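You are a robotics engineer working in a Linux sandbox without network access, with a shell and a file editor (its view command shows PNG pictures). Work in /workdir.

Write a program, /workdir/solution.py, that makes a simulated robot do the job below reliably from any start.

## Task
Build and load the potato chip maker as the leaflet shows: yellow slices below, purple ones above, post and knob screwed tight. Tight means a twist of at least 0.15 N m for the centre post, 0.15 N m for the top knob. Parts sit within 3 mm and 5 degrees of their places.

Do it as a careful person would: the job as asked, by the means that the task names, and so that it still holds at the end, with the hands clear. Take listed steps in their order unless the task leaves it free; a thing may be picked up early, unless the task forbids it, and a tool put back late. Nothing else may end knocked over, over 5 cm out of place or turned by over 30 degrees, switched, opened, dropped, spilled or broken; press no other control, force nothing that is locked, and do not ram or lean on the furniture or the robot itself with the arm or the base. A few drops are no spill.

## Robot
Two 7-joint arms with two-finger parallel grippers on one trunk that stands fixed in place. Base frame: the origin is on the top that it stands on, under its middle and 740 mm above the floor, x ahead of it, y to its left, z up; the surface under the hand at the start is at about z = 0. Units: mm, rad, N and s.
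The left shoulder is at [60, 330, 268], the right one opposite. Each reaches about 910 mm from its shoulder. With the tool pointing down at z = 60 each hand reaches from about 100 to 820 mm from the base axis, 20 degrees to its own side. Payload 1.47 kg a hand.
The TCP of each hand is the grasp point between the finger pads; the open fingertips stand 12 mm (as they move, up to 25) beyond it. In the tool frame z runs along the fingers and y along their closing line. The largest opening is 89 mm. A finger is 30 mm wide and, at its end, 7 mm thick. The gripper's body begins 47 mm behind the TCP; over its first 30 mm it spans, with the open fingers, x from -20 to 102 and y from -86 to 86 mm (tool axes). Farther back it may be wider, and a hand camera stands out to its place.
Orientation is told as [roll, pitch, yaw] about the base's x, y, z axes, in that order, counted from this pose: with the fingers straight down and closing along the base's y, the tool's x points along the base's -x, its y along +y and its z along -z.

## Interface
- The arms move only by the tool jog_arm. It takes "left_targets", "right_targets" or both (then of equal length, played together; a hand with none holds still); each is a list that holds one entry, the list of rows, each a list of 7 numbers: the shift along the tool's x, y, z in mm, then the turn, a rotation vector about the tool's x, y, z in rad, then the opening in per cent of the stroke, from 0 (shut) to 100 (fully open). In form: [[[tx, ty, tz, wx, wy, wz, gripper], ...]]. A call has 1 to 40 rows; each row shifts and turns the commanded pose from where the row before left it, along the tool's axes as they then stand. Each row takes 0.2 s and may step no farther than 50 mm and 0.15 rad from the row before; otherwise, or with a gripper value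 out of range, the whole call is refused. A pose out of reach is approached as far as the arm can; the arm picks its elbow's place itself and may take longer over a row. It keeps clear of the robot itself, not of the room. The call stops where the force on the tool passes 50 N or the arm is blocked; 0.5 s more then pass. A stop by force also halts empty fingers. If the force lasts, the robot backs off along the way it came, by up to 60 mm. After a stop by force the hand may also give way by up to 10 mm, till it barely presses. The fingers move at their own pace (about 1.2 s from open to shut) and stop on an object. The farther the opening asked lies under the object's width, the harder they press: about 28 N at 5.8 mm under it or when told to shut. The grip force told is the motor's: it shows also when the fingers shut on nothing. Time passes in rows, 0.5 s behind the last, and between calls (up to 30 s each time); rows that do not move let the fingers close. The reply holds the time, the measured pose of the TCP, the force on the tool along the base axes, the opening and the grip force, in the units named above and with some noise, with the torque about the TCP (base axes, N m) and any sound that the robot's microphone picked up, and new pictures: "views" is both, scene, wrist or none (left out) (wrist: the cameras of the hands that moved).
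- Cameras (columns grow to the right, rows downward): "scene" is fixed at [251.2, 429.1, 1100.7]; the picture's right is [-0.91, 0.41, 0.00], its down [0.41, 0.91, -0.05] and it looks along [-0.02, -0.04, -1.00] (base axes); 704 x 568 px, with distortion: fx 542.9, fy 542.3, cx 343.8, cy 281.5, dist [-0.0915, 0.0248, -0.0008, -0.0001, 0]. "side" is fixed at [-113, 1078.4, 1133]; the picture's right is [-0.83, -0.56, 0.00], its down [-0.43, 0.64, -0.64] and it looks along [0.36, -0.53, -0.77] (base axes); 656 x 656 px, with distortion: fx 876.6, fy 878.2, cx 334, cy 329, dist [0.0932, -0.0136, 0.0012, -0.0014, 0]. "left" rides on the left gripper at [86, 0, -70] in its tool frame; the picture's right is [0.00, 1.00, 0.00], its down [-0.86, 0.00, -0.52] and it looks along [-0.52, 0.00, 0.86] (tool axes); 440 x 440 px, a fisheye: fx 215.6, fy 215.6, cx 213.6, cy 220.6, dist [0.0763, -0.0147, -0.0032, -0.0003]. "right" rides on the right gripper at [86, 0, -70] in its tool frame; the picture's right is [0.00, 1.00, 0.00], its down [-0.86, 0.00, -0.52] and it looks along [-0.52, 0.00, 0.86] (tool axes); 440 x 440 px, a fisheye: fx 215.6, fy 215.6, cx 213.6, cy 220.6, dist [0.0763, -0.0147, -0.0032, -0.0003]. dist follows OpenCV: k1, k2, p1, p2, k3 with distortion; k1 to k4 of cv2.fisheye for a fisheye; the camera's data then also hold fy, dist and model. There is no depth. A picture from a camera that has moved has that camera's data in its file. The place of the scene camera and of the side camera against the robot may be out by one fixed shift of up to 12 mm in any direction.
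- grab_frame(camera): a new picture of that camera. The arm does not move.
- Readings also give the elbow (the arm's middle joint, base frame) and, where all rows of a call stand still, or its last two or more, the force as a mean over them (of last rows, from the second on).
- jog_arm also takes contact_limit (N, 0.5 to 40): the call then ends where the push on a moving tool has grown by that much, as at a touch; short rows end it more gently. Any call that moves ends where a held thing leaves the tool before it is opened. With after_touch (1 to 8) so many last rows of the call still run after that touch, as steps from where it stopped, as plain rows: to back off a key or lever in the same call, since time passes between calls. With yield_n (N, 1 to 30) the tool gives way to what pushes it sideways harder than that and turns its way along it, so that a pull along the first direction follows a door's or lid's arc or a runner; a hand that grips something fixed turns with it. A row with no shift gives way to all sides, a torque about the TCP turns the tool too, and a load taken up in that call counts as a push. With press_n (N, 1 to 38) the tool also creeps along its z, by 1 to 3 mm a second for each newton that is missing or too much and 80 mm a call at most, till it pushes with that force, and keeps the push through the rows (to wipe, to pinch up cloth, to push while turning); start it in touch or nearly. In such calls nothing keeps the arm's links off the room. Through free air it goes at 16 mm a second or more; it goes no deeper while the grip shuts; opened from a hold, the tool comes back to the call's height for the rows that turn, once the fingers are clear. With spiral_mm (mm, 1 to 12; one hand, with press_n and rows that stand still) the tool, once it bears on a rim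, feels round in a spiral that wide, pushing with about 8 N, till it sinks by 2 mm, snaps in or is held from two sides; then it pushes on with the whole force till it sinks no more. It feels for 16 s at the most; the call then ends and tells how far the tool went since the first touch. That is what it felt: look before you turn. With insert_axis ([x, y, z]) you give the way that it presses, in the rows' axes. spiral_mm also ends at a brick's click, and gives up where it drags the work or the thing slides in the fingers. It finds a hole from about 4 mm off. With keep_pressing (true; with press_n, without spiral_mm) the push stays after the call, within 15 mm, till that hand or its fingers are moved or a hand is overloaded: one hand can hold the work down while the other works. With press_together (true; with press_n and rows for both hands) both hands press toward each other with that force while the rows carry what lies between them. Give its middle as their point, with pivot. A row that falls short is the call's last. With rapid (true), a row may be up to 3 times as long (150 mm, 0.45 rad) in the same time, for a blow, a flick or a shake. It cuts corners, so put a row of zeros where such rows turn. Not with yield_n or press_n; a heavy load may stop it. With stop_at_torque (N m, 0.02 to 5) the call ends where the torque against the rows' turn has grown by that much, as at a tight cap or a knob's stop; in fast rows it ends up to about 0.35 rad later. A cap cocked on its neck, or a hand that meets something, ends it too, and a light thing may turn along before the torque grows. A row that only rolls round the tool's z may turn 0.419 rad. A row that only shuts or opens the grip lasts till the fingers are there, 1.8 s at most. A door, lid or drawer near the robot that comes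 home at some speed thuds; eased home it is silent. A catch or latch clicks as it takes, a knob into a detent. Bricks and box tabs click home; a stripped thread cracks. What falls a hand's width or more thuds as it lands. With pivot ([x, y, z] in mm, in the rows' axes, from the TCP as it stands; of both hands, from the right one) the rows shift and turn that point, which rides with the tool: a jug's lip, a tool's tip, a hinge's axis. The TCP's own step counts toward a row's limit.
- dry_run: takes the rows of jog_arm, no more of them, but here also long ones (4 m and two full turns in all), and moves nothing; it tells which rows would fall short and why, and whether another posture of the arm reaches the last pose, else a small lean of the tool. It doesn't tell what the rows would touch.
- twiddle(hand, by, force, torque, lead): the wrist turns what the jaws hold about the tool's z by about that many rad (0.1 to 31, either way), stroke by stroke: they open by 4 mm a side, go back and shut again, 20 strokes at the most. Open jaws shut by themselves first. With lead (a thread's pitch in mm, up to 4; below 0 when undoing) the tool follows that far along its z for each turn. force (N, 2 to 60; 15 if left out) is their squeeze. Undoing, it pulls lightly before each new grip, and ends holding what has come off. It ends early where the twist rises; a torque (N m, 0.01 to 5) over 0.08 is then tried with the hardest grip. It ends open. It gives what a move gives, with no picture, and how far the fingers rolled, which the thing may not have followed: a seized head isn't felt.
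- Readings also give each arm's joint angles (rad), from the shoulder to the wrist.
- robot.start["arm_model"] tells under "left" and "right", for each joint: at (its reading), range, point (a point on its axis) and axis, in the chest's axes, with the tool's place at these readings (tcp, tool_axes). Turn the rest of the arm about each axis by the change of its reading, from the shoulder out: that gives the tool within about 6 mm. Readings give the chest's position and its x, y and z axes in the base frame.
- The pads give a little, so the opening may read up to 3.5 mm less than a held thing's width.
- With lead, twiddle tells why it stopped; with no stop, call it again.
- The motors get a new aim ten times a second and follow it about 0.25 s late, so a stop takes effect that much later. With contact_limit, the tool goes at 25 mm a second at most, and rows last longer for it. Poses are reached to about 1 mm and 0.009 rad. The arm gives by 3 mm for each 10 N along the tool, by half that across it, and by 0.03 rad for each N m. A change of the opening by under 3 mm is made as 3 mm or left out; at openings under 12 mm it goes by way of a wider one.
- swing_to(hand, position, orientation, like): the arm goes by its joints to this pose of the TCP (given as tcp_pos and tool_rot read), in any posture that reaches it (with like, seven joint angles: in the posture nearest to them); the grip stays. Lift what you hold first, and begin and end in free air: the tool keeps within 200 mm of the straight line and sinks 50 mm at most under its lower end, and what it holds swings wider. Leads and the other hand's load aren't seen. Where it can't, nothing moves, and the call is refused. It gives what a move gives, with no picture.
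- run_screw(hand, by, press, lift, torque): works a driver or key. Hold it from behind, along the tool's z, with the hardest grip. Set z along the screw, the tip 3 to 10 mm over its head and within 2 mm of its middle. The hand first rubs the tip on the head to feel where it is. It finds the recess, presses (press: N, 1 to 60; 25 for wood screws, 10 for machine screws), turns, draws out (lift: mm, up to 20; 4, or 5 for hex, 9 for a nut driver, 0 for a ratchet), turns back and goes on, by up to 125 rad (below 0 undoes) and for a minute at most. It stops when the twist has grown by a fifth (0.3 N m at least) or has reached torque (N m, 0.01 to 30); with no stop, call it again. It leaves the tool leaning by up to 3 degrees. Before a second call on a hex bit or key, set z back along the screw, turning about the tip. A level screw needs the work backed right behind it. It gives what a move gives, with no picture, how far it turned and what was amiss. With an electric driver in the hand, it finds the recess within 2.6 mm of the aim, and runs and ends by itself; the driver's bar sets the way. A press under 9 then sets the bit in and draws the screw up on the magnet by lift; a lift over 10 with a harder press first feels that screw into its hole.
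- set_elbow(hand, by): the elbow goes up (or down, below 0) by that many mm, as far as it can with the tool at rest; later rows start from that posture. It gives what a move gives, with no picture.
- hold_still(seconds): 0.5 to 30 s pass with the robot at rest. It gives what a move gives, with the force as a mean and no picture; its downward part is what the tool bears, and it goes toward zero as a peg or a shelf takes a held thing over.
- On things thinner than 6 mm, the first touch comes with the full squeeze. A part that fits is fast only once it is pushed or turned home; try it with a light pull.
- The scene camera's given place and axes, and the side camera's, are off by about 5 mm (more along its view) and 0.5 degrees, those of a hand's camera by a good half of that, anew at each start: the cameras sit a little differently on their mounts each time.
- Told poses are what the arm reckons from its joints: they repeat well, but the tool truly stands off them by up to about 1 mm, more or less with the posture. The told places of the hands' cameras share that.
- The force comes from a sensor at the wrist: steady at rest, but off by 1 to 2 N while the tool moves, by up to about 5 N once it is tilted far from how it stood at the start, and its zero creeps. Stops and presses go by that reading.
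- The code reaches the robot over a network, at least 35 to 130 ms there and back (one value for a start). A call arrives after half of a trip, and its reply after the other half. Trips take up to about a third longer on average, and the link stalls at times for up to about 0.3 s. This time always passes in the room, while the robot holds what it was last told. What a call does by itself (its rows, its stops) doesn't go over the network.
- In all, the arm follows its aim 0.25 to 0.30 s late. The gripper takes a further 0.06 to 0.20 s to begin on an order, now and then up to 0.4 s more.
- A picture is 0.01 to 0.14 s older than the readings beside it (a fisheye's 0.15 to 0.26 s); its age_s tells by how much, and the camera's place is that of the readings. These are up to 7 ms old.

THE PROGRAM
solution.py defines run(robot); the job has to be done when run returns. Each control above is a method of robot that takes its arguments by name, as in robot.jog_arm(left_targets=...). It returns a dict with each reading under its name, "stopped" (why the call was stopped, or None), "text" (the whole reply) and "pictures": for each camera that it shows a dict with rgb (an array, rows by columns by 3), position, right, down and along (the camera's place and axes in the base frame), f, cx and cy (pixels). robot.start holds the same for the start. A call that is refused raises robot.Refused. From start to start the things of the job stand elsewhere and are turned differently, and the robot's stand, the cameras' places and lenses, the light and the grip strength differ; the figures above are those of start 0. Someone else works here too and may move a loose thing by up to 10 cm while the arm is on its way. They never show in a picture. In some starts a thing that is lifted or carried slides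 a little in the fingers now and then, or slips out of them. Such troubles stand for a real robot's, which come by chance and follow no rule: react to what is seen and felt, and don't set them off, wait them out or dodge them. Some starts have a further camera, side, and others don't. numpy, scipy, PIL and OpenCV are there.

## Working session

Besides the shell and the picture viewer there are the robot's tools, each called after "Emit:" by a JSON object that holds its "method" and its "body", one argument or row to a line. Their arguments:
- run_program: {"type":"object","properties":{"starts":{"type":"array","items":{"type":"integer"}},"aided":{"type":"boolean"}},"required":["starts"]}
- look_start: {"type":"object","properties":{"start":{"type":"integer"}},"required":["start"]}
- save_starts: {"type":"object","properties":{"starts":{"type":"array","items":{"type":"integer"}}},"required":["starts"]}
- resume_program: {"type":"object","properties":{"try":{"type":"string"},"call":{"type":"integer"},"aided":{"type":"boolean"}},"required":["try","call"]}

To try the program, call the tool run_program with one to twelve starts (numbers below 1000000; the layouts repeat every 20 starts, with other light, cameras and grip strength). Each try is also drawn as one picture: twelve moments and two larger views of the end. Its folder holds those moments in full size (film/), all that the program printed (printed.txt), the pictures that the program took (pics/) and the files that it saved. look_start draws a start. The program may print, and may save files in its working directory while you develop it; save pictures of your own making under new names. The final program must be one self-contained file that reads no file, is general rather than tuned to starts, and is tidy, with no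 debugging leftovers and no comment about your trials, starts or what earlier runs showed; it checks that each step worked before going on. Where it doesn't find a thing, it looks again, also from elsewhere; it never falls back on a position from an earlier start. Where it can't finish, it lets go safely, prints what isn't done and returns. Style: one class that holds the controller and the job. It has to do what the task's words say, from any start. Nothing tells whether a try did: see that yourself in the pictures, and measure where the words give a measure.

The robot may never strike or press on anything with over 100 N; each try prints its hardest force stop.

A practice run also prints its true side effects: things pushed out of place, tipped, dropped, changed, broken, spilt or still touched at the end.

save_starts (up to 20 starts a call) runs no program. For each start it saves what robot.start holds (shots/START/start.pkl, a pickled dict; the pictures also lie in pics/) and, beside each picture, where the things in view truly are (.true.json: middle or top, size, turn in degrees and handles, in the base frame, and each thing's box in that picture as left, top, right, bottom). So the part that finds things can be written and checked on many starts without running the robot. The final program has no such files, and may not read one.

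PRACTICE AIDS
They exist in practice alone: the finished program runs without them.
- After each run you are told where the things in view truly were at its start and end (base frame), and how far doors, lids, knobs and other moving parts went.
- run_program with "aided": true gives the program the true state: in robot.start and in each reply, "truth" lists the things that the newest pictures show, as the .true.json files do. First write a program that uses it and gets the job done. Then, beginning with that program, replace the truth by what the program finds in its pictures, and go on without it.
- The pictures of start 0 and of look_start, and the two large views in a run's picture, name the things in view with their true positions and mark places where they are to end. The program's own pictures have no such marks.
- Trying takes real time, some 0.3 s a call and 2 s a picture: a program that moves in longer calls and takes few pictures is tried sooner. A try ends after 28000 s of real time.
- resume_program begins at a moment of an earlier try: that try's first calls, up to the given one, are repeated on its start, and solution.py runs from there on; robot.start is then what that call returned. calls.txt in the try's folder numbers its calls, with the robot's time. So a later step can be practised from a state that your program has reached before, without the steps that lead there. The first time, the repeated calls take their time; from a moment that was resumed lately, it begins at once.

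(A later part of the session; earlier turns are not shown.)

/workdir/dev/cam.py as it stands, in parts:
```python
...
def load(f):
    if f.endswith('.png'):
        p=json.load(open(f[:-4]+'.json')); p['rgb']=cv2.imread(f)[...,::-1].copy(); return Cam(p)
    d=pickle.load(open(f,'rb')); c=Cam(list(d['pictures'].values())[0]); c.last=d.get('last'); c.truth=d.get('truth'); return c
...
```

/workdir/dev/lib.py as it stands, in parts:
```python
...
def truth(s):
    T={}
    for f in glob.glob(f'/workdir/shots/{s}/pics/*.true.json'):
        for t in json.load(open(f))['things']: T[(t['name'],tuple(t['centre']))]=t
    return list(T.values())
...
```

```bash
cd /workdir && cat dev/p2_vis.py
```

```text
# ---------------------------------------------------------------- cameras

def told_pose(picture):
    axes = np.array([picture["right"], picture["down"], picture["along"]], float).T
    return np.array(picture["position"], float), Rotation.from_matrix(axes).as_matrix()


def make_view(picture, pose):
    """A picture with its camera's pose and, per pixel, how much of each tint it has."""
    rgb = cv2.GaussianBlur(np.asarray(picture["rgb"], np.float32), (0, 0), 0.7)
    r, g, b = np.moveaxis(rgb, 2, 0)
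    total = r + g + b + 30
    tints = {"blue": (b - r) / total,
             "teal": (g - r - np.maximum(b - g, 0)) / total,
             "purple": (np.minimum(r, b) - g) / total,
             "yellow": (np.minimum(r, g) - b) / total,
             "dark": -0.2 * np.log(total)}
    view = SimpleNamespace(
        rgb=rgb, tints=tints, pose=pose, fisheye=picture.get("model") == "fisheye",
        focal=np.array([picture["f"], picture.get("fy", picture["f"])], float),
        centre=np.array([picture["cx"], picture["cy"]], float),
        dist=np.append(picture.get("dist", []), np.zeros(5))[:5],
        free=np.zeros(total.shape, np.uint8))
    view.free[3:-3, 3:-3] = 1
    if view.fisheye:
        rows, columns = np.indices(total.shape)
        view.free[np.hypot(columns - view.centre[0], rows - view.centre[1]) > 1.14 * view.focal[0]] = 0
    return view


def project(view, points):
    local = (np.asarray(points, float) - view.pose[0]) @ view.pose[1]
    k = view.dist
    if view.fisheye:
        radius = np.hypot(local[..., 0], local[..., 1]) + 1e-9
        angle = np.arctan2(radius, local[..., 2])
        square = np.minimum(angle, 1.5) ** 2
        scale = angle * (1 + square * (k[0] + square * (k[1] + square * (k[2] + square * k[3])))) / radius
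    else:
        depth = np.maximum(local[..., 2], 1.0)
        square = np.minimum((local[..., 0] ** 2 + local[..., 1] ** 2) / depth ** 2, 1.5)
        scale = (1 + square * (k[0] + square * (k[1] + square * k[4]))) / depth
    return local[..., :2] * scale[..., None] * view.focal + view.centre


def sample(image, pixels):
    """The image's values at a table of pixel positions; zero outside it."""
    pixels = np.ascontiguousarray(pixels, np.float32)
    return cv2.remap(image, pixels, None, cv2.INTER_LINEAR)


def in_sight(view, points):
    return sample(view.free, project(view, points)[None])[0] > 0


def paint(view, mask, points, value):
    """Fills the picture of a convex body into a mask."""
    pixels = np.clip(project(view, points), -2000, 2000)
    hull = cv2.convexHull(np.round(pixels * 8).astype(np.int32))
    cv2.fillConvexPoly(mask, hull, value, shift=3)


def hide_hand(view, tool, width):
    """Marks the pixels that the camera's own gripper covers."""
    inner, tip = width / 2, tip_length(width) - 1
    finger = [(x, inner + y, z) for x in (-16, 16) for y in (-0.7, 8.5) for z in (tip, -50)]
    knuckle = [(x, inner + y, z) for x in (-13, 13) for y in (0, 16) for z in (tip - 14, -50)]
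    links = [(x, y, z) for x in (-19, 19)
             for y, z in ((inner, tip - 36), (inner + 20, tip - 34), (inner + 62, -45), (max(inner - 12, 0), -55))]
    for side in (1, -1):
        for body in (finger, knuckle, links):
            paint(view, view.free, apply(tool, np.array(body) * [1, side, 1]), 0)
    for y in range(-90, 90, 15):
        paint(view, view.free, apply(tool, [(38, y + dy, z) for dy in (0, 15) for z in (-50, -80)]), 0)


def level_map(view, centre, half, step):
    """A level grid of points round a centre, and where the picture shows them."""
    ticks = np.arange(-half, half + step / 2, step)
    points = centre + np.stack([*np.meshgrid(ticks, ticks), np.zeros((len(ticks),) * 2)], -1)
    return points, project(view, points)


# ---------------------------------------------------------------- outlines
# An outline is a list of curves (points, tangents, tint) in the thing's own frame, as
# seen from an eye. The inside lies left of the tangent and has more of the tint.

def circle(centre, radius, count):
    angles = np.arange(count) * 2 * np.pi / count
    return np.asarray(centre, float) + radius * heading(angles), heading(angles + np.pi / 2)


def line(start, end, count):
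    along = np.subtract(end, start) / np.linalg.norm(np.subtract(end, start))
    return np.linspace(start, end, count), np.tile(along, (count, 1))


def cylinder(radius, low, high):
    return np.vstack([circle([0, 0, z], radius, 48)[0] for z in (low, high)])


def silhouette(body, eye, spacing=1.5):
    """The rim of a convex body, given by its corners."""
    ahead = body.mean(0) - eye
    across = np.cross(ahead, np.eye(3)[np.argmin(np.abs(ahead))])
    basis = np.array([across, np.cross(across, ahead), ahead])
    local = (body - eye) @ (basis / np.linalg.norm(basis, axis=1, keepdims=True)).T
    order = cv2.convexHull((1000 * local[:, :2] / local[:, 2:]).astype(np.float32), returnPoints=False)[:, 0]
    corners = body[np.append(order, order[0])]
    sides = np.diff(corners, axis=0)
    lengths = np.linalg.norm(sides, axis=1)
    ends = np.cumsum(lengths)
    marks = np.arange(spacing / 2, ends[-1], spacing)
    index = np.searchsorted(ends, marks)
    tangents = sides[index] / lengths[index, None]
    return corners[index + 1] - tangents * (ends[index] - marks)[:, None], tangents


def facing(curve, eye):
    """For a level curve: how far its outer side faces the eye, from -1 to 1."""
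    sight = eye - curve[0]
    return (np.cross(curve[1], UP) * sight).sum(1) / np.linalg.norm(sight, axis=1)


def part_of(curve, keep, tint=None):
    return curve[0][keep], curve[1][keep], tint


def finger_outline(_eye):
    inner = STROKE / 2
    edges = [line([15, inner + 3, 10], [15, inner + 6, 10], 6),
             line([15, inner + 7.45, 8], [15, inner + 7.45, -2], 10),
             line([-10, inner, 10.25], [10, inner, 10.25], 14),
             line([-14.4, inner, -18], [-14.4, inner, 5], 14)]
    mirror = np.array([1, -1, 1])
    return [(p, -t, "dark") for p, t in edges] + [(p * mirror, t * mirror, "dark") for p, t in edges]


def dish_outline(_eye):
    return [(*circle([0, 0, DISH_RIM], DISH_R + 0.15, 160), "blue")]


def ring_outline(eye, filled=(), hub=True):
    rim = circle([0, 0, PLATE_H], RING_R, 150)
    curves = [part_of(rim, facing(rim, eye) < 0.15),
              part_of((rim[0] - PLATE_H * UP, rim[1]), facing(rim, eye) >= 0.15)]
    if hub:
        curves += [(*circle([0, 0, HUB_H], HUB_R, 40), None)]
    for k in range(6):
        drain = circle(DRAIN_AT * heading((k + 0.5) * SIXTH) + PLATE_H * UP, DRAIN_R, 14)
        curves.append(part_of(drain, facing(drain, eye) > -0.15))
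        slot = upright(SLOT_AT * heading(k * SIXTH) + (SLOT_H - 3.5) * UP, k * SIXTH)
        sight = apply(invert(slot), eye)
        if k not in filled and abs(sight[1]) < 0.45 * sight[2]:
            for side in (1, -1):
                ends = apply(slot, [[17 * side, 1.9 * side, 0], [-17 * side, 1.9 * side, 0]])
                curves.append((*line(*ends, 12), "dark"))
    return curves


def rack_outline(_eye):
    corners = np.array([[x * RACK_HALF[0], y * RACK_HALF[1], RACK_H] for x, y in ((1, 1), (-1, 1), (-1, -1), (1, -1))])
    return [(*line(a + 0.03 * (b - a), b - 0.03 * (b - a), 40), "blue") for a, b in zip(corners, np.roll(corners, -1, 0))]


SLICE_BODY = cylinder(SLICE_R, -SLICE_T / 2, SLICE_T / 2)[:, [0, 2, 1]]
SOLIDS = {"post": ("teal", [cylinder(POST_R, 0.4, POST_H - 0.4), cylinder(STUD_R, POST_H, POST_H + STUD_H - 1.5)]),
          "knob": ("teal", [cylinder(KNOB_R, 0.4, KNOB_H - 0.4)]),
          "yellow": ("yellow", [SLICE_BODY]),
          "purple": ("purple", [SLICE_BODY])}


def solid_outline(kind):
    tint, bodies = SOLIDS[kind]

    def outline(eye):
        rims = [silhouette(body, eye) for body in bodies]
        sights = [(points - eye) / np.linalg.norm(points - eye, axis=1, keepdims=True) for points, _ in rims]
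        keeps = [np.abs((sight * tangents).sum(1)) < 0.96 for sight, (_, tangents) in zip(sights, rims)]
        for sight, keep in zip(sights[1:], keeps[1:]):
            keep &= (sight @ np.cross(sights[0], rims[0][1]).T).max(1) > 0.004
        return [part_of(rim, keep, tint) for rim, keep in zip(rims, keeps)]

    return outline


# ---------------------------------------------------------------- fitting

def nearest_edges(view, pixels, normals, tint, reach):
    """How far along each normal the likeliest edge lies, and whether there is one."""
    steps = np.arange(-reach - 2, reach + 2.1, 0.5)
    probes = pixels[:, None] + steps[None, :, None] * normals[:, None]
    colours = sample(view.rgb, probes)
    slope = np.linalg.norm(colours[:, 4:-2] - colours[:, 2:-4], axis=2)
    worth = np.sqrt(slope / (colours[:, 3:-3].sum(2) + 60))
    if tint:
        amount = sample(view.tints[tint], probes)
        worth *= np.clip((amount[:, :-6] - amount[:, 6:]) / 0.06, 0, 1)
    worth *= sample(view.free, probes)[:, 3:-3]
    before, here, after = slope[:, :-2], slope[:, 1:-1], slope[:, 2:]
    worth = worth[:, 1:-1] * (here >= before) * (here > after)
    steps = steps[4:-4]
    best = np.arange(len(pixels)), np.argmax(worth * np.exp(-0.5 * (steps / reach) ** 2), 1)
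    bend = np.minimum(before[best] - 2 * here[best] + after[best], -1e-6)
    return steps[best[1]] + 0.25 * (before[best] - after[best]) / bend, worth[best] > 0.1


def match_edges(view, outline, pose, reach):
    """The outline's points in sight, each with its normal and the edge found for it."""
    matches, total = [], 0
    for points, tangents, tint in outline(apply(invert(pose), view.pose[0])):
        total += len(points)
        if len(points) == 0 or not (seen := in_sight(view, apply(pose, points))).any():
            continue
        pixels = project(view, apply(pose, points[seen]))
        along = project(view, apply(pose, points[seen] + 0.01 * tangents[seen])) - pixels
        normals = along[:, ::-1] * [-1, 1] / (np.linalg.norm(along, axis=1, keepdims=True) + 1e-12)
        offsets, found = nearest_edges(view, pixels, normals, tint, reach)
        matches.append((points[seen], normals, pixels + (offsets * found)[:, None] * normals, found))
    return [np.concatenate(column) for column in zip(*matches)], total


def fit(view, outline, pose, spread, reaches=(6, 4, 2.5, 2)):
    """Moves a pose until its outline lies on the picture's edges.

    spread is how unsure the pose is, along and about its own axes. The result holds
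    the pose, the share of the outline in sight, and the share of that which matches.
    """
    spread = np.asarray(spread, float)
    change = np.zeros(6)

    def moved(by):
        return compose(pose, (by[:3] * spread[:3], turned(by[3:] * spread[3:])))

    for reach in reaches:
        matches, total = match_edges(view, outline, moved(change), reach)
        if not matches:
            return SimpleNamespace(pose=pose, seen=0.0, match=0.0)
        points, normals, edges, found = matches

        def misses(by):
            return ((project(view, apply(moved(by), points)) - edges) * normals).sum(1)

        miss = misses(change)
        slopes = np.stack([(misses(change + nudge) - miss) / 1e-3 for nudge in 1e-3 * np.eye(6)], 1)
        for softness in (1.0, 0.5, 0.3, 0.25):
            weighted = slopes.T * found / (1 + (miss / (softness * reach)) ** 2)
            change = change - np.linalg.solve(weighted @ slopes + 2 * np.eye(6), weighted @ miss + 2 * change)
            miss = misses(change)
    return SimpleNamespace(pose=moved(change), seen=len(points) / total,
                           match=float(np.mean(found & (np.abs(miss) < 1.0))))


def fit_fingers(view, tool):
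    """Where the open fingers truly stand in a hand camera's picture."""
    points, tangents = (np.vstack(column) for column in list(zip(*finger_outline(None)))[:2])
    along = project(view, apply(tool, points + 0.01 * tangents)) - project(view, apply(tool, points))
    normals = along[:, ::-1] * [-1, 1] / np.linalg.norm(along, axis=1, keepdims=True)
    shifts = np.mgrid[-9:10, -9:10, -20:21:2].reshape(3, -1).T @ view.pose[1].T
    pixels = project(view, apply(tool, points) + shifts[:, None])
    contrast = sample(view.tints["dark"], pixels - 2 * normals) - sample(view.tints["dark"], pixels + 2 * normals)
    shift = shifts[np.argmax(np.minimum(contrast, 0.15).sum(1))]
    return fit(view, finger_outline, (tool[0] + shift, tool[1]), [5, 5, 5, 0.008, 0.008, 0.008], (3, 2, 2))


def peaks(score, points, count, apart):
    """The points with the highest scores that lie some cells apart."""
    score, found = score.copy(), []
    for _ in range(count):
        row, column = np.unravel_index(np.argmax(score), score.shape)
        found.append(points[row, column])
        cv2.circle(score, (int(column), int(row)), apart, -1e9, -1)
    return found


def circle_votes(view, image, centre, half, step, radius, soft):
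    """How well a level circle fits the image's edges at each place round a centre."""
    points, pixels = level_map(view, centre, half + RING_R + 20, step)
    top = cv2.GaussianBlur(sample(image, pixels), (0, 0), 0.9)
    slope = cv2.Sobel(top, -1, 1, 0) + 1j * cv2.Sobel(top, -1, 0, 1)
    slope *= cv2.erode(sample(view.free, pixels), np.ones((5, 5)))
    field = slope ** 2 / (np.abs(slope) ** 2 + soft ** 2)
    size = int(radius / step) + 3
    y, x = np.mgrid[-size:size + 1, -size:size + 1]
    kernel = np.exp(-0.5 * ((np.hypot(x, y) - radius / step) / 0.8) ** 2 + 2j * np.arctan2(y, x))
    kernel /= np.abs(kernel).sum()
    votes = sum(cv2.filter2D(part(field).astype(np.float32), -1, part(kernel).astype(np.float32),
                             borderType=cv2.BORDER_CONSTANT) for part in (np.real, np.imag))
    return np.where(np.abs(points - centre).max(2) <= half, votes, -1).astype(np.float32), points


def find_dish(view, near, half):
    votes, points = circle_votes(view, view.tints["blue"], at_height(near, DISH_RIM), half, 3.0, DISH_R, 0.15)
    fits = [fit(view, dish_outline, upright(at_height(point, 0)), [9, 9, 1, 0, 0, 0], (8, 4, 2.5, 2))
            for point in peaks(votes, points, 3, 4)]
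    fits = [one for one in fits if one.seen > 0.3 and one.match > 0.5]
    return max(fits, key=lambda one: one.match * one.seen, default=None)


def slot_bearing(view, foot):
    """The direction of a level ring's slots, from the edges that run outward."""
    angles = np.radians(np.arange(360.0))
    pixels = project(view, foot + (SLOT_H - 3) * UP + np.arange(32, 69, 2.0)[:, None, None] * heading(angles))
    dark = sample(view.tints["dark"], pixels)
    free = cv2.erode(sample(view.free, pixels), np.ones((1, 5)))
    edges = np.minimum(np.abs(np.roll(dark, 1, 1) - np.roll(dark, -1, 1)), 0.04) * free
    profile = edges.reshape(-1, 60).sum(0) / (free.reshape(-1, 60).sum(0) + 1e-6)
    return float(np.angle((profile * np.exp(6j * angles[:60])).sum()) / 6)


def find_rings(view, near, half):
    """The level rings with their foot about as high as near, the best match first."""
    votes = 0
    for radius, height, weight in ((RING_R, PLATE_H - 1, 1.0), (HUB_R, HUB_H, 0.6), (BORE_R, HUB_H, 0.3)):
        more, points = circle_votes(view, view.tints["dark"], near + height * UP, half, 2.0, radius, 0.04)
        votes = votes + weight * more
    rings = []
    for point in peaks(votes, points, 3 if half < 200 else 6, 3):
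        foot = at_height(point, near[2])
        yaw = slot_bearing(view, foot)
        fits = [fit(view, ring_outline, upright(foot, yaw + off), [4, 4, 1, 0, 0, 0.06], (4, 3, 2, 2))
                for off in (-0.06, 0, 0.06)]
        rings.append(max(fits, key=lambda one: one.match))
    rings = sorted((one for one in rings if one.seen > 0.4 and one.match > 0.55), key=lambda one: -one.match)
    return [one for k, one in enumerate(rings) if all(flat(one.pose[0] - other.pose[0]) > 60 for other in rings[:k])]


def cover(view, kind, pose):
    """The pixels in sight that a solid would cover."""
    mask = np.zeros_like(view.free)
    for body in SOLIDS[kind][1]:
        paint(view, mask, apply(pose, body), 1)
    return mask * view.free > 0


def find_standing(view, kind, near, half):
    """The post or the knob, standing with its foot about as high as near."""
    radius, height = (POST_R, POST_H) if kind == "post" else (KNOB_R, KNOB_H)
    teal = np.clip(view.tints["teal"] / 0.05 - 0.5, 0, 1) * view.free
    score = 0
    for z in np.linspace(0, height, 4):
        points, pixels = level_map(view, near + z * UP, half, 2.0)
        score = score + cv2.GaussianBlur(sample(teal, pixels), (0, 0), radius / 4) / 4
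    if score.max() < 0.4:
        return None
    fits = [fit(view, solid_outline(kind), upright(at_height(point, near[2])), [6, 6, 0.3, 0, 0, 0], (8, 4, 2.5, 2))
            for point in peaks(score, points, 3, 30)]
    fits = [one for one in fits if one.seen > 0.5 and one.match > 0.65]
    return max(fits, key=lambda one: one.match, default=None)


def find_rack(view, near, half):
    step = 5.0
    points, pixels = level_map(view, at_height(near, RACK_H), half + 160, step)
    free = sample(view.free, pixels).astype(np.float32)
    top = cv2.GaussianBlur(sample(np.minimum(view.tints["blue"], 0.03), pixels), (0, 0), 1.0)
    slopes = [np.clip(cv2.Sobel(top, -1, *order), -0.3, 0.3) * cv2.erode(free, np.ones((5, 5))) for order in ((1, 0), (0, 1))]
    corners = np.array([[x * RACK_HALF[0], y * RACK_HALF[1], 0] for x, y in ((1, 1), (-1, 1), (-1, -1), (1, -1))])
    guesses = []
    for yaw in np.radians(np.arange(0, 180, 4.0)):
        shape = np.zeros((71, 71), np.float32)
        cv2.fillConvexPoly(shape, np.round((apply(upright([0, 0, 0], yaw), corners)[:, :2] / step + 35) * 8).astype(np.int32), 1, shift=3)
        score = sum(cv2.filter2D(slope, -1, cv2.Sobel(shape, -1, *order), borderType=cv2.BORDER_CONSTANT)
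                    for slope, order in zip(slopes, ((1, 0), (0, 1))))
        score[np.abs(points - near)[..., :2].max(2) > half] = 0
        guesses.append((float(score.max()), upright(at_height(peaks(score, points, 1, 1)[0], 0), yaw)))
    guesses.sort(key=lambda guess: -guess[0])
    fits = [fit(view, rack_outline, pose, [8, 8, 1, 0, 0, 0.06], (9, 5, 3, 2)) for _, pose in guesses[:3]]
    fits = [one for one in fits if one.seen > 0.4 and one.match > 0.65]
    return max(fits, key=lambda one: one.match * one.seen, default=None)


def slice_tints(view, pose):
    """How yellow and how purple the upper part of a standing slice looks, if in sight."""
    spots = np.array([[x, 0, z] for x in (-10, -5, 0, 5, 10) for z in (6, 11, 16)], float)
    if not in_sight(view, apply(pose, spots)).all():
        return None
    pixels = project(view, apply(pose, spots + np.array([-2, -1, 0, 1, 2])[:, None, None] * [0, 1, 0]))
    return {tint: float(np.median(sample(view.tints[tint], pixels), 1).max()) for tint in ("yellow", "purple")}
```

```bash
cd /workdir && cat dev/lib.py dev/base.py dev/t3.py dev/sheet.py; cat solution.py | tail -80
```

```text
import pickle,json,glob,time
exec(open('/workdir/dev/p1_head.py').read()+open('/workdir/dev/p2_vis.py').read())
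np.set_printoptions(suppress=True,precision=2,linewidth=220)
def calib(pic):
    told=told_pose(pic); tool=compose(told,invert(CAMERA)); f=fit_fingers(make_view(pic,told),tool)
    return compose(invert(f.pose),told),f.match
def hview(pic,mount,width):
    tool=compose(told_pose(pic),invert(CAMERA)); v=make_view(pic,compose(tool,mount)); hide_hand(v,tool,width); v.tool=tool; return v
def pk(f):
    d=pickle.load(open(f,'rb')); h,p=list(d['pictures'].items())[0]; return p,d['last'].get(h+'_width'),d
def truth(s):
    T={}
    for f in glob.glob(f'/workdir/shots/{s}/pics/*.true.json'):
        for t in json.load(open(f))['things']: T[(t['name'],tuple(t['centre']))]=t
    return list(T.values())
def draw(v,items,sc=2):
    im=v.rgb.copy(); im[v.free==0]*=0.6; im=cv2.resize(im.astype(np.uint8),None,fx=sc,fy=sc,interpolation=cv2.INTER_CUBIC)
    for ol,pose in items:
        for P,T,t in ol(apply(invert(pose),v.pose[0])):
            if len(P):
                for u in project(v,apply(pose,P)): cv2.circle(im,tuple(np.round((u+.5)*sc-.5).astype(int).tolist()),1,(255,0,0),-1)
    return im[...,::-1]
def tile(ims,cols,name):
    ims=list(ims)
    while len(ims)%cols: ims.append(ims[0]*0)
    cv2.imwrite(f'/workdir/v/{name}.png',np.vstack([np.hstack(ims[i:i+cols]) for i in range(0,len(ims),cols)]))
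import numpy as np, pickle, time, os, sys
from scipy.spatial.transform import Rotation as Rot
R0=np.diag([-1.,1,-1])
def Rof(rpy): return Rot.from_euler('xyz',rpy).as_matrix()@R0
def Rdown(yaw,pitch=0): return Rot.from_euler('ZY',[yaw,pitch]).as_matrix()@R0
SH={'left':np.array([60,330.]),'right':np.array([60,-330.])}
class X:
    def __init__(s,robot):
        sys.stdout=open('log.txt','w',buffering=1); s.cmd={}
        s.r=robot; s.last=robot.start; s.g={h:min(100,robot.start[h+'_width']/0.888) for h in SH}; s.n=0
    def pose(s,h): return np.array(s.last[h+'_tcp_pos']),Rof(s.last[h+'_tool_rot'])
    def rows(s,h,p,R=None,g=None,step=40,astep=0.14,frm=None):
        p0,Ra=frm or s.cmd.get(h) or s.pose(h)
        if R is None: R=Ra
        if g is not None: s.g[h]=g
        p=np.array(p,float)
        w=Rot.from_matrix(Ra.T@R).as_rotvec()
        n=int(max(1,np.ceil(np.linalg.norm(p-p0)/step),np.ceil(np.linalg.norm(w)/astep)))
        out=[];Rc=Ra
        for i in range(n):
            out.append([*map(float,Rc.T@(p-p0)/n),*map(float,w/n),float(s.g[h])]); Rc=Rc@Rot.from_rotvec(w/n).as_matrix()
        return out
    def jog(s,h,rows,**k):
        for i in range(0,len(rows),40):
            s.last=s.r.jog_arm(**{h+'_targets':[rows[i:i+40]]},**k)
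            if s.last['stopped']: break
        s.show(h); return s.last
    def show(s,h,tag=''):
        L=s.last
        print(tag,h,'t',L['time'],L[h+'_tcp_pos'],L[h+'_tool_rot'],'F',L[h+'_contact_force'],'M',L[h+'_moment'],'w',L[h+'_width'],L[h+'_gripper_force'],'q',L[h+'_joint angles'],L['stopped'],L.get('sound',''))
    def go(s,h,p,R=None,g=None,step=40,astep=0.14,**k):
        print('  go',np.round(p,1))
        if R is None: R=(s.cmd.get(h) or s.pose(h))[1]
        d=s.jog(h,s.rows(h,p,R,g,step,astep),**k)
        s.cmd[h]=None if d['stopped'] else (np.array(p,float),R)
        return d
    def extra(s):
        print('   >>',[l for l in s.last['text'].split('\n') if not l.startswith(('left_','right_','chest','time','left joints','right joints')) or 'mean' in l])
    def grip(s,h,g,n=1):
        s.g[h]=g; return s.jog(h,[[0,0,0,0,0,0,g]]*n)
    def snap(s,cam,name):
        d=s.r.grab_frame(camera=cam)
        d=dict(d); d['last']={k:v for k,v in s.last.items() if k!='pictures'}
        pickle.dump(d,open(f'{name}.pkl','wb')); return d
from lib import *
def r(a): return np.round(a,1).tolist()
for s in range(20):
    d=pickle.load(open(f'/workdir/shots/{s}/start.pkl','rb')); T=truth(s)
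    tp=lambda n:np.array([t['centre'] for t in T if n in t['name']])
    def e(f,n): 
        D=(f.pose[0]-(tp(n) if n!='slice' else tp(n).mean(0)[None]))[:,:2]; return f'{n} {np.linalg.norm(D,axis=1).min():.1f}/{f.seen:.1f}/{f.match:.2f}'
    for c in ('right','left','scene'):
        p=d['pictures'][c]; t0=time.time(); q=0
        if c=='scene': v=make_view(p,told_pose(p))
        else: m,q=calib(p); v=hview(p,m,88.8)
        near=np.array([330,d[c+'_tcp_pos'][1] if c!='scene' else 50,0.]); half=450 if c!='scene' else 750; o=[]
        f=find_dish(v,near,half); o+=[e(f,'dish')] if f else []
        f=find_rack(v,near,half); o+=[e(f,'slice')] if f else []
        o+=[e(f,'ring') for f in find_rings(v,near+4*UP,half)]
        f=find_standing(v,'post',near+4*UP,half); o+=[e(f,'post')] if f else []
        f=find_standing(v,'knob',near+4*UP,half); o+=[f'knob {r(f.pose[0][:2])} {f.match:.2f}'] if f else []
        print(s,c[0],f'{q:.2f}','|'.join(o),f'{time.time()-t0:.1f}s')
import sys,pickle,cv2,numpy as np
# sheet.py out scale cols dir names...
out,sc,cols,d=sys.argv[1],float(sys.argv[2]),int(sys.argv[3]),sys.argv[4]
ims=[]
for n in sys.argv[5:]:
    crop=None
    if '@' in n: n,c=n.split('@'); crop=list(map(int,c.split(',')))
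    if n.endswith('.png'): im=cv2.imread(f'{d}/{n}')
    else: im=list(pickle.load(open(f'{d}/{n}.pkl','rb'))['pictures'].values())[0]['rgb'][...,::-1].copy()
    if crop: im=im[crop[1]:crop[1]+crop[3],crop[0]:crop[0]+crop[2]]
    im=cv2.resize(im,None,fx=sc,fy=sc,interpolation=cv2.INTER_CUBIC if sc>=1 else cv2.INTER_AREA); cv2.putText(im,n[-20:],(5,15),0,.5,(0,255,0),1); ims.append(im)
H=max(i.shape[0] for i in ims);W=max(i.shape[1] for i in ims)
ims=[np.pad(i,((0,H-i.shape[0]),(0,W-i.shape[1]),(0,0))) for i in ims]
while len(ims)%cols: ims.append(ims[0]*0)
cv2.imwrite(f'/workdir/v/{out}.png',np.vstack([np.hstack(ims[i:i+cols]) for i in range(0,len(ims),cols)]))
import numpy as np, pickle, time, os, sys
from scipy.spatial.transform import Rotation as Rot
R0=np.diag([-1.,1,-1])
def Rof(rpy): return Rot.from_euler('xyz',rpy).as_matrix()@R0
def Rdown(yaw,pitch=0): return Rot.from_euler('ZY',[yaw,pitch]).as_matrix()@R0
SH={'left':np.array([60,330.]),'right':np.array([60,-330.])}
class X:
    def __init__(s,robot):
        sys.stdout=open('log.txt','w',buffering=1); s.cmd={}
        s.r=robot; s.last=robot.start; s.g={h:min(100,robot.start[h+'_width']/0.888) for h in SH}; s.n=0
    def pose(s,h): return np.array(s.last[h+'_tcp_pos']),Rof(s.last[h+'_tool_rot'])
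    def rows(s,h,p,R=None,g=None,step=40,astep=0.14,frm=None):
        p0,Ra=frm or s.cmd.get(h) or s.pose(h)
        if R is None: R=Ra
        if g is not None: s.g[h]=g
        p=np.array(p,float)
        w=Rot.from_matrix(Ra.T@R).as_rotvec()
        n=int(max(1,np.ceil(np.linalg.norm(p-p0)/step),np.ceil(np.linalg.norm(w)/astep)))
        out=[];Rc=Ra
        for i in range(n):
            out.append([*map(float,Rc.T@(p-p0)/n),*map(float,w/n),float(s.g[h])]); Rc=Rc@Rot.from_rotvec(w/n).as_matrix()
        return out
    def jog(s,h,rows,**k):
        for i in range(0,len(rows),40):
            s.last=s.r.jog_arm(**{h+'_targets':[rows[i:i+40]]},**k)
            if s.last['stopped']: break
        s.show(h); return s.last
    def show(s,h,tag=''):
        L=s.last
        print(tag,h,'t',L['time'],L[h+'_tcp_pos'],L[h+'_tool_rot'],'F',L[h+'_contact_force'],'M',L[h+'_moment'],'w',L[h+'_width'],L[h+'_gripper_force'],'q',L[h+'_joint angles'],L['stopped'],L.get('sound',''))
    def go(s,h,p,R=None,g=None,step=40,astep=0.14,**k):
        print('  go',np.round(p,1))
        if R is None: R=(s.cmd.get(h) or s.pose(h))[1]
        d=s.jog(h,s.rows(h,p,R,g,step,astep),**k)
        s.cmd[h]=None if d['stopped'] else (np.array(p,float),R)
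        return d
    def extra(s):
        print('   >>',[l for l in s.last['text'].split('\n') if not l.startswith(('left_','right_','chest','time','left joints','right joints')) or 'mean' in l])
    def grip(s,h,g,n=1):
        s.g[h]=g; return s.jog(h,[[0,0,0,0,0,0,g]]*n)
    def snap(s,cam,name):
        d=s.r.grab_frame(camera=cam)
        d=dict(d); d['last']={k:v for k,v in s.last.items() if k!='pictures'}
        pickle.dump(d,open(f'{name}.pkl','wb')); return d
def run(robot):
    x=X(robot); h='right'
    T=robot.start['truth']
    rg=max([t for t in T if 'ring' in t['name']],key=lambda t:t['centre'][1]); c=np.array(rg['centre'][:2]); a=np.radians(rg['yaw'])
    d=np.array([t for t in T if 'dish' in t['name']][0]['centre'][:2]); po=np.array([t for t in T if 'post' in t['name']][0]['centre'][:2])
    U=lambda t:np.array([np.cos(t),np.sin(t)])
    x.go(h,[*d,150],Rdown(-0.3))
    for i,(yaw,off,z) in enumerate([(-0.3,20,120),(-0.3,10,62),(-1.8,10,62),(-3.3,10,62),(-3.3,40,110),(-1.8,0,150)]):
        x.go(h,[*(d+off*U(yaw)),z],Rdown(yaw)); x.grip(h,100); x.snap(h,f'dish{i}')
    for g in (60,40,20,0):
        x.grip(h,g); x.grip(h,g); x.snap(h,f'g{g}')
    def probe(p,z,yaw,tag):
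        x.go(h,[*p,z+25],Rdown(yaw)); x.go(h,[*p,z+4]); x.go(h,[*p,z-8],contact_limit=2,step=0.5); x.grip(h,x.g[h],3); x.show(h,'PROBE '+tag); x.snap(h,'probe'+tag); x.go(h,[*p,z+35],Rdown(yaw))
    probe(d,65,-1.8,'stud'); probe(d+[0,-45],34,-1.8,'floor'); probe(d+[0,-93],45,-1.8,'rim'); probe(d+[0,-125],24,-1.8,'table')
    x.go(h,[*d,150],g=100)
    x.go(h,[*c,130],Rdown(a))
    for i,(yaw,off,z,tl) in enumerate([(a,20,120,0),(a,30,45,0),(a-1.05,35,45,0),(a-2.1,35,45,0),(a-3.1,35,45,0),(a-3.1,35,90,0),(a-1.57,20,50,-0.4),(a-1.57,70,40,-0.2),(a-1.57,0,50,0.4)]):
        x.go(h,[*(c+off*U(yaw)),z],Rdown(yaw,tl)); x.grip(h,100); x.snap(h,f'ring{i}')
    x.go(h,[*c,80],Rdown(a),g=0)
    probe(c,46,a,'hub'); probe(c+52*U(a+3.14),46,a,'slot'); probe(c+55*U(a+3.14+0.52),31,a+.52,'plate')
    x.go(h,[*c,130],Rdown(a),g=100);x.go(h,[*po,130])
    for i,(yaw,off,z) in enumerate([(a,30,120),(a,0,80),(a-1.57,0,80),(a-1.57,60,120)]):
        x.go(h,[*(po+off*U(yaw)),z],Rdown(yaw)); x.grip(h,100); x.snap(h,f'post{i}')
    k=c+Rot.from_euler('z',a+np.radians(92)).apply([-144,35,0])[:2]
    x.go(h,[*(k+[45,0]),120],Rdown(a))
    for i,(yaw,off,z) in enumerate([(a,30,70),(a+0.8,20,45)]):
        x.go(h,[*(k+[45,0]+off*U(yaw)),z],Rdown(yaw)); x.grip(h,100); x.snap(h,f'knob{i}')
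```

View /workdir/start0/pics/000_scene.png

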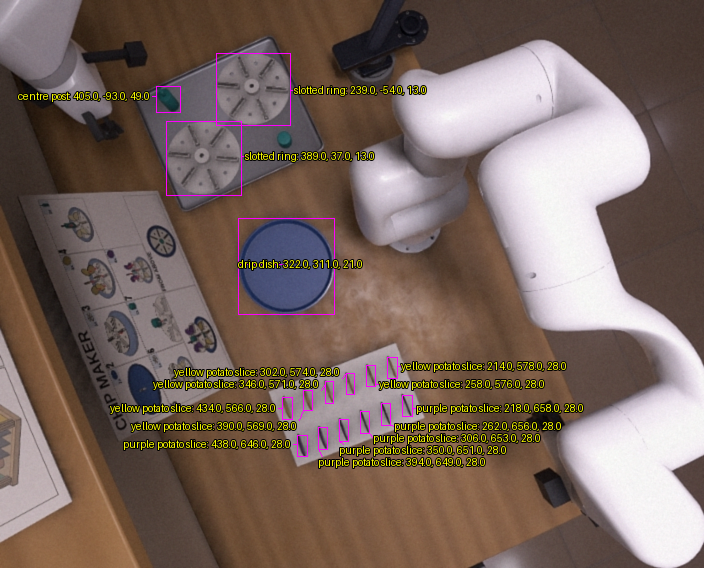

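```bash
cd /workdir && cat > dev/t4.py <<'EOF'
from lib import *
for s in range(20):
    T=truth(s); d=pickle.load(open(f'/workdir/shots/{s}/start.pkl','rb'))
    g=lambda n:[np.round(t['centre'][:2]).astype(int).tolist() for t in T if n in t['name']]
    sl=np.array(g('slice')); 
    print(s,'dish',g('dish'),'ring',sorted(g('ring')),'post',g('post'),'rack',np.round(sl.mean(0)),len(sl),[t['yaw'] for t in T if 'slice' in t['name']][0],'L',np.round(d['left_tcp_pos']),'R',np.round(d['right_tcp_pos']),'side' in d['pictures'], np.round(d['chest position']))
EOF
cd dev && python3 t4.py; python3 - <<'EOF'
import pickle
d=pickle.load(open('/workdir/shots/0/start.pkl','rb'))
print(d.keys()); print(d['arm_model'])
EOF
cd /workdir; python3 dev/sheet.py a 1.0 3 shots 0/pics/000_right.png 1/pics/000_right.png 2/pics/000_right.png 3/pics/000_right.png 7/pics/000_right.png 8/pics/000_right.png; ls shots/0/pics
```

```text
0 dish [[322, 311]] ring [[239, -54], [389, 37]] post [[405, -93]] rack [326. 612.] 12 -93.0 L [ 68. 730. 350.] R [462.   0. 303.] True [  0.   0. 268.]
1 dish [[347, 353]] ring [[247, -131], [387, -26]] post [[415, -154]] rack [329. 658.] 12 -104.0 L [ 68. 730. 290.] R [463.   7. 329.] True [  0.  -0. 268.]
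2 dish [[326, -33]] ring [[243, -446], [373, -329]] post [[412, -453]] rack [324. 297.] 12 -85.0 L [426. 412. 294.] R [552. -17. 277.] True [ -0.   0. 268.]
3 dish [[284, 331]] ring [[180, -161], [329, -68]] post [[346, -198]] rack [292. 652.] 12 -96.0 L [ 69. 730. 253.] R [462.  24. 337.] True [ -0.  -0. 268.]
4 dish [[342, 1]] ring [[269, -412], [422, -327]] post [[432, -458]] rack [341. 366.] 12 -108.0 L [422. 482. 264.] R [390.  38. 280.] True [ -0.  -0. 268.]
5 dish [[281, 147]] ring [[234, -209], [390, -128]] post [[397, -259]] rack [288. 536.] 12 -98.0 L [ 68. 731. 279.] R [453.  91. 260.] True [  0.   0. 268.]
6 dish [[289, -122]] ring [[158, -586], [325, -535]] post [[308, -665]] rack [301. 114.] 12 -92.0 L [382.  86. 317.] R [ 371. -277.  314.] True [ -0.  -0. 268.]
7 dish [[338, -75]] ring [[259, -514], [401, -411]] post [[427, -540]] rack [319. 262.] 12 -83.0 L [404. 226. 301.] R [384. -76. 292.] True [  0.  -0. 268.]
8 dish [[330, -1]] ring [[234, -375], [380, -278]] post [[401, -407]] rack [349. 394.] 12 -82.0 L [344. 412. 350.] R [462.  28. 294.] True [ -0.   0. 268.]
9 dish [[357, 194]] ring [[270, -244], [434, -183]] post [[425, -313]] rack [341. 506.] 12 -101.0 L [ 69. 730. 281.] R [492.  69. 267.] True [ -0.  -0. 268.]
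10 dish [[288, 358]] ring [[177, -52], [331, 32]] post [[340, -99]] rack [274. 655.] 12 -89.0 L [ 68. 730. 286.] R [385.  71. 324.] True [  0.  -0. 268.]
11 dish [[340, 137]] ring [[234, -412], [380, -316]] post [[401, -445]] rack [334. 368.] 12 -88.0 L [355. 399. 342.] R [385.  69. 338.] True [  0.  -0. 268.]
12 dish [[328, 284]] ring [[267, -201], [426, -129]] post [[426, -260]] rack [346. 596.] 12 -96.0 L [ 68. 730. 258.] R [491.  28. 273.] True [ -0.   0. 268.]
13 dish [[332, 117]] ring [[226, -305], [378, -218]] post [[390, -348]] rack [326. 439.] 12 -75.0 L [371. 470. 332.] R [386.  64. 319.] True [ -0.  -0. 268.]
14 dish [[328, 3]] ring [[236, -413], [386, -322]] post [[401, -452]] rack [346. 344.] 12 -85.0 L [430. 432. 328.] R [462.  14. 322.] True [ -0.   0. 268.]
15 dish [[348, 321]] ring [[248, -60], [402, 25]] post [[412, -106]] rack [348. 639.] 12 -97.0 L [ 68. 731. 255.] R [459.  61. 243.] True [ -0.   0. 268.]
16 dish [[286, 307]] ring [[167, -130], [315, -36]] post [[334, -165]] rack [281. 579.] 12 -81.0 L [ 68. 730. 349.] R [454.  88. 255.] True [ -0.  -0. 268.]
17 dish [[362, -145]] ring [[225, -593], [363, -486]] post [[393, -613]] rack [347. 192.] 12 -99.0 L [433. 164. 280.] R [ 404. -223.  290.] True [  0.   0. 268.]
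18 dish [[343, 99]] ring [[255, -406], [407, -321]] post [[418, -451]] rack [351. 378.] 12 -86.0 L [386. 512. 314.] R [462.  -6. 339.] True [  0.  -0. 268.]
19 dish [[324, 249]] ring [[233, -208], [390, -129]] post [[395, -260]] rack [337. 599.] 12 -84.0 L [362. 546. 350.] R [460.  54. 270.] True [ -0.   0. 268.]
dict_keys(['stopped', 'text', 'time', 'left_tcp_pos', 'left_tool_rot', 'left_contact_force', 'left_moment', 'left_width', 'left_gripper_force', 'left_joint angles', 'left_elbow', 'right_tcp_pos', 'right_tool_rot', 'right_contact_force', 'right_moment', 'right_width', 'right_gripper_force', 'right_joint angles', 'right_elbow', 'chest position', 'chest axes', 'pictures', 'arm_model'])
{'left': {'at': [-1.5118, -0.26215, -0.03299, 1.96542, -0.00855, 1.4385, 1.59959], 'range': [[-3.05433, 3.05433], [-2.02458, 2.05949], [-3.05433, 3.05433], [-0.05236, 3.15905], [-3.05433, 3.05433], [-1.65806, 3.10669], [-3.05433, 3.05433]], 'point': [[60.0, 330.0, 0.0], [60.0, 330.0, 0.0], [55.5, 254.2, 283.0], [56.8, 304.9, 296.6], [66.0, 654.5, 328.2], [66.0, 654.5, 328.2], [68.2, 730.4, 231.2]], 'axis': [[0.0, 0.0, -1.0], [-0.9983, 0.059, 0.0], [0.0153, 0.2588, -0.9658], [-0.9996, 0.0271, -0.0086], [-0.028, -0.9908, 0.1321], [-0.9996, 0.0282, -0.0002], [-0.0002, 0.0002, 1.0]], 'slides': [False, False, False, False, False, False, False], 'tcp': [68.2, 730.4, 81.4], 'tool_axes': [[-1.0, -0.0005, -0.0002], [-0.0005, 1.0, -0.0002], [0.0002, -0.0002, -1.0]]}, 'right': {'at': [0.50789, 0.14608, 0.19565, 1.65178, -0.02862, 1.34635, -2.43456], 'range': [[-3.05433, 3.05433], [-2.02458, 2.05949], [-3.05433, 3.05433], [-0.05236, 3.15905], [-3.05433, 3.05433], [-1.65806, 3.10669], [-3.05433, 3.05433]], 'point': [[60.0, -330.0, 0.0], [60.0, -330.0, 0.0], [97.3, -309.3, 289.9], [136.8, -275.6,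 282.4], [405.1, -48.9, 281.8], [405.1, -48.9, 281.8], [462.8, 0.5, 184.9]], 'axis': [[0.0, 0.0, 1.0], [-0.4863, 0.8738, 0.0], [0.1272, 0.0708, 0.9894], [-0.6451, 0.7636, 0.0283], [0.7407, 0.634, -0.2223], [-0.6502, 0.7598, 0.0004], [0.0, 0.0005, -1.0]], 'slides': [False, False, False, False, False, False, False], 'tcp': [462.8, 0.6, 35.1], 'tool_axes': [[-1.0, -0.0007, 0.0], [-0.0007, 1.0, 0.0005], [0.0, 0.0005, -1.0]]}}
000_left.json
000_left.png
000_left.true.json
000_right.json
000_right.png
000_right.true.json
000_scene.json
000_scene.png
000_scene.true.json
000_side.json
000_side.png
000_side.true.json
```

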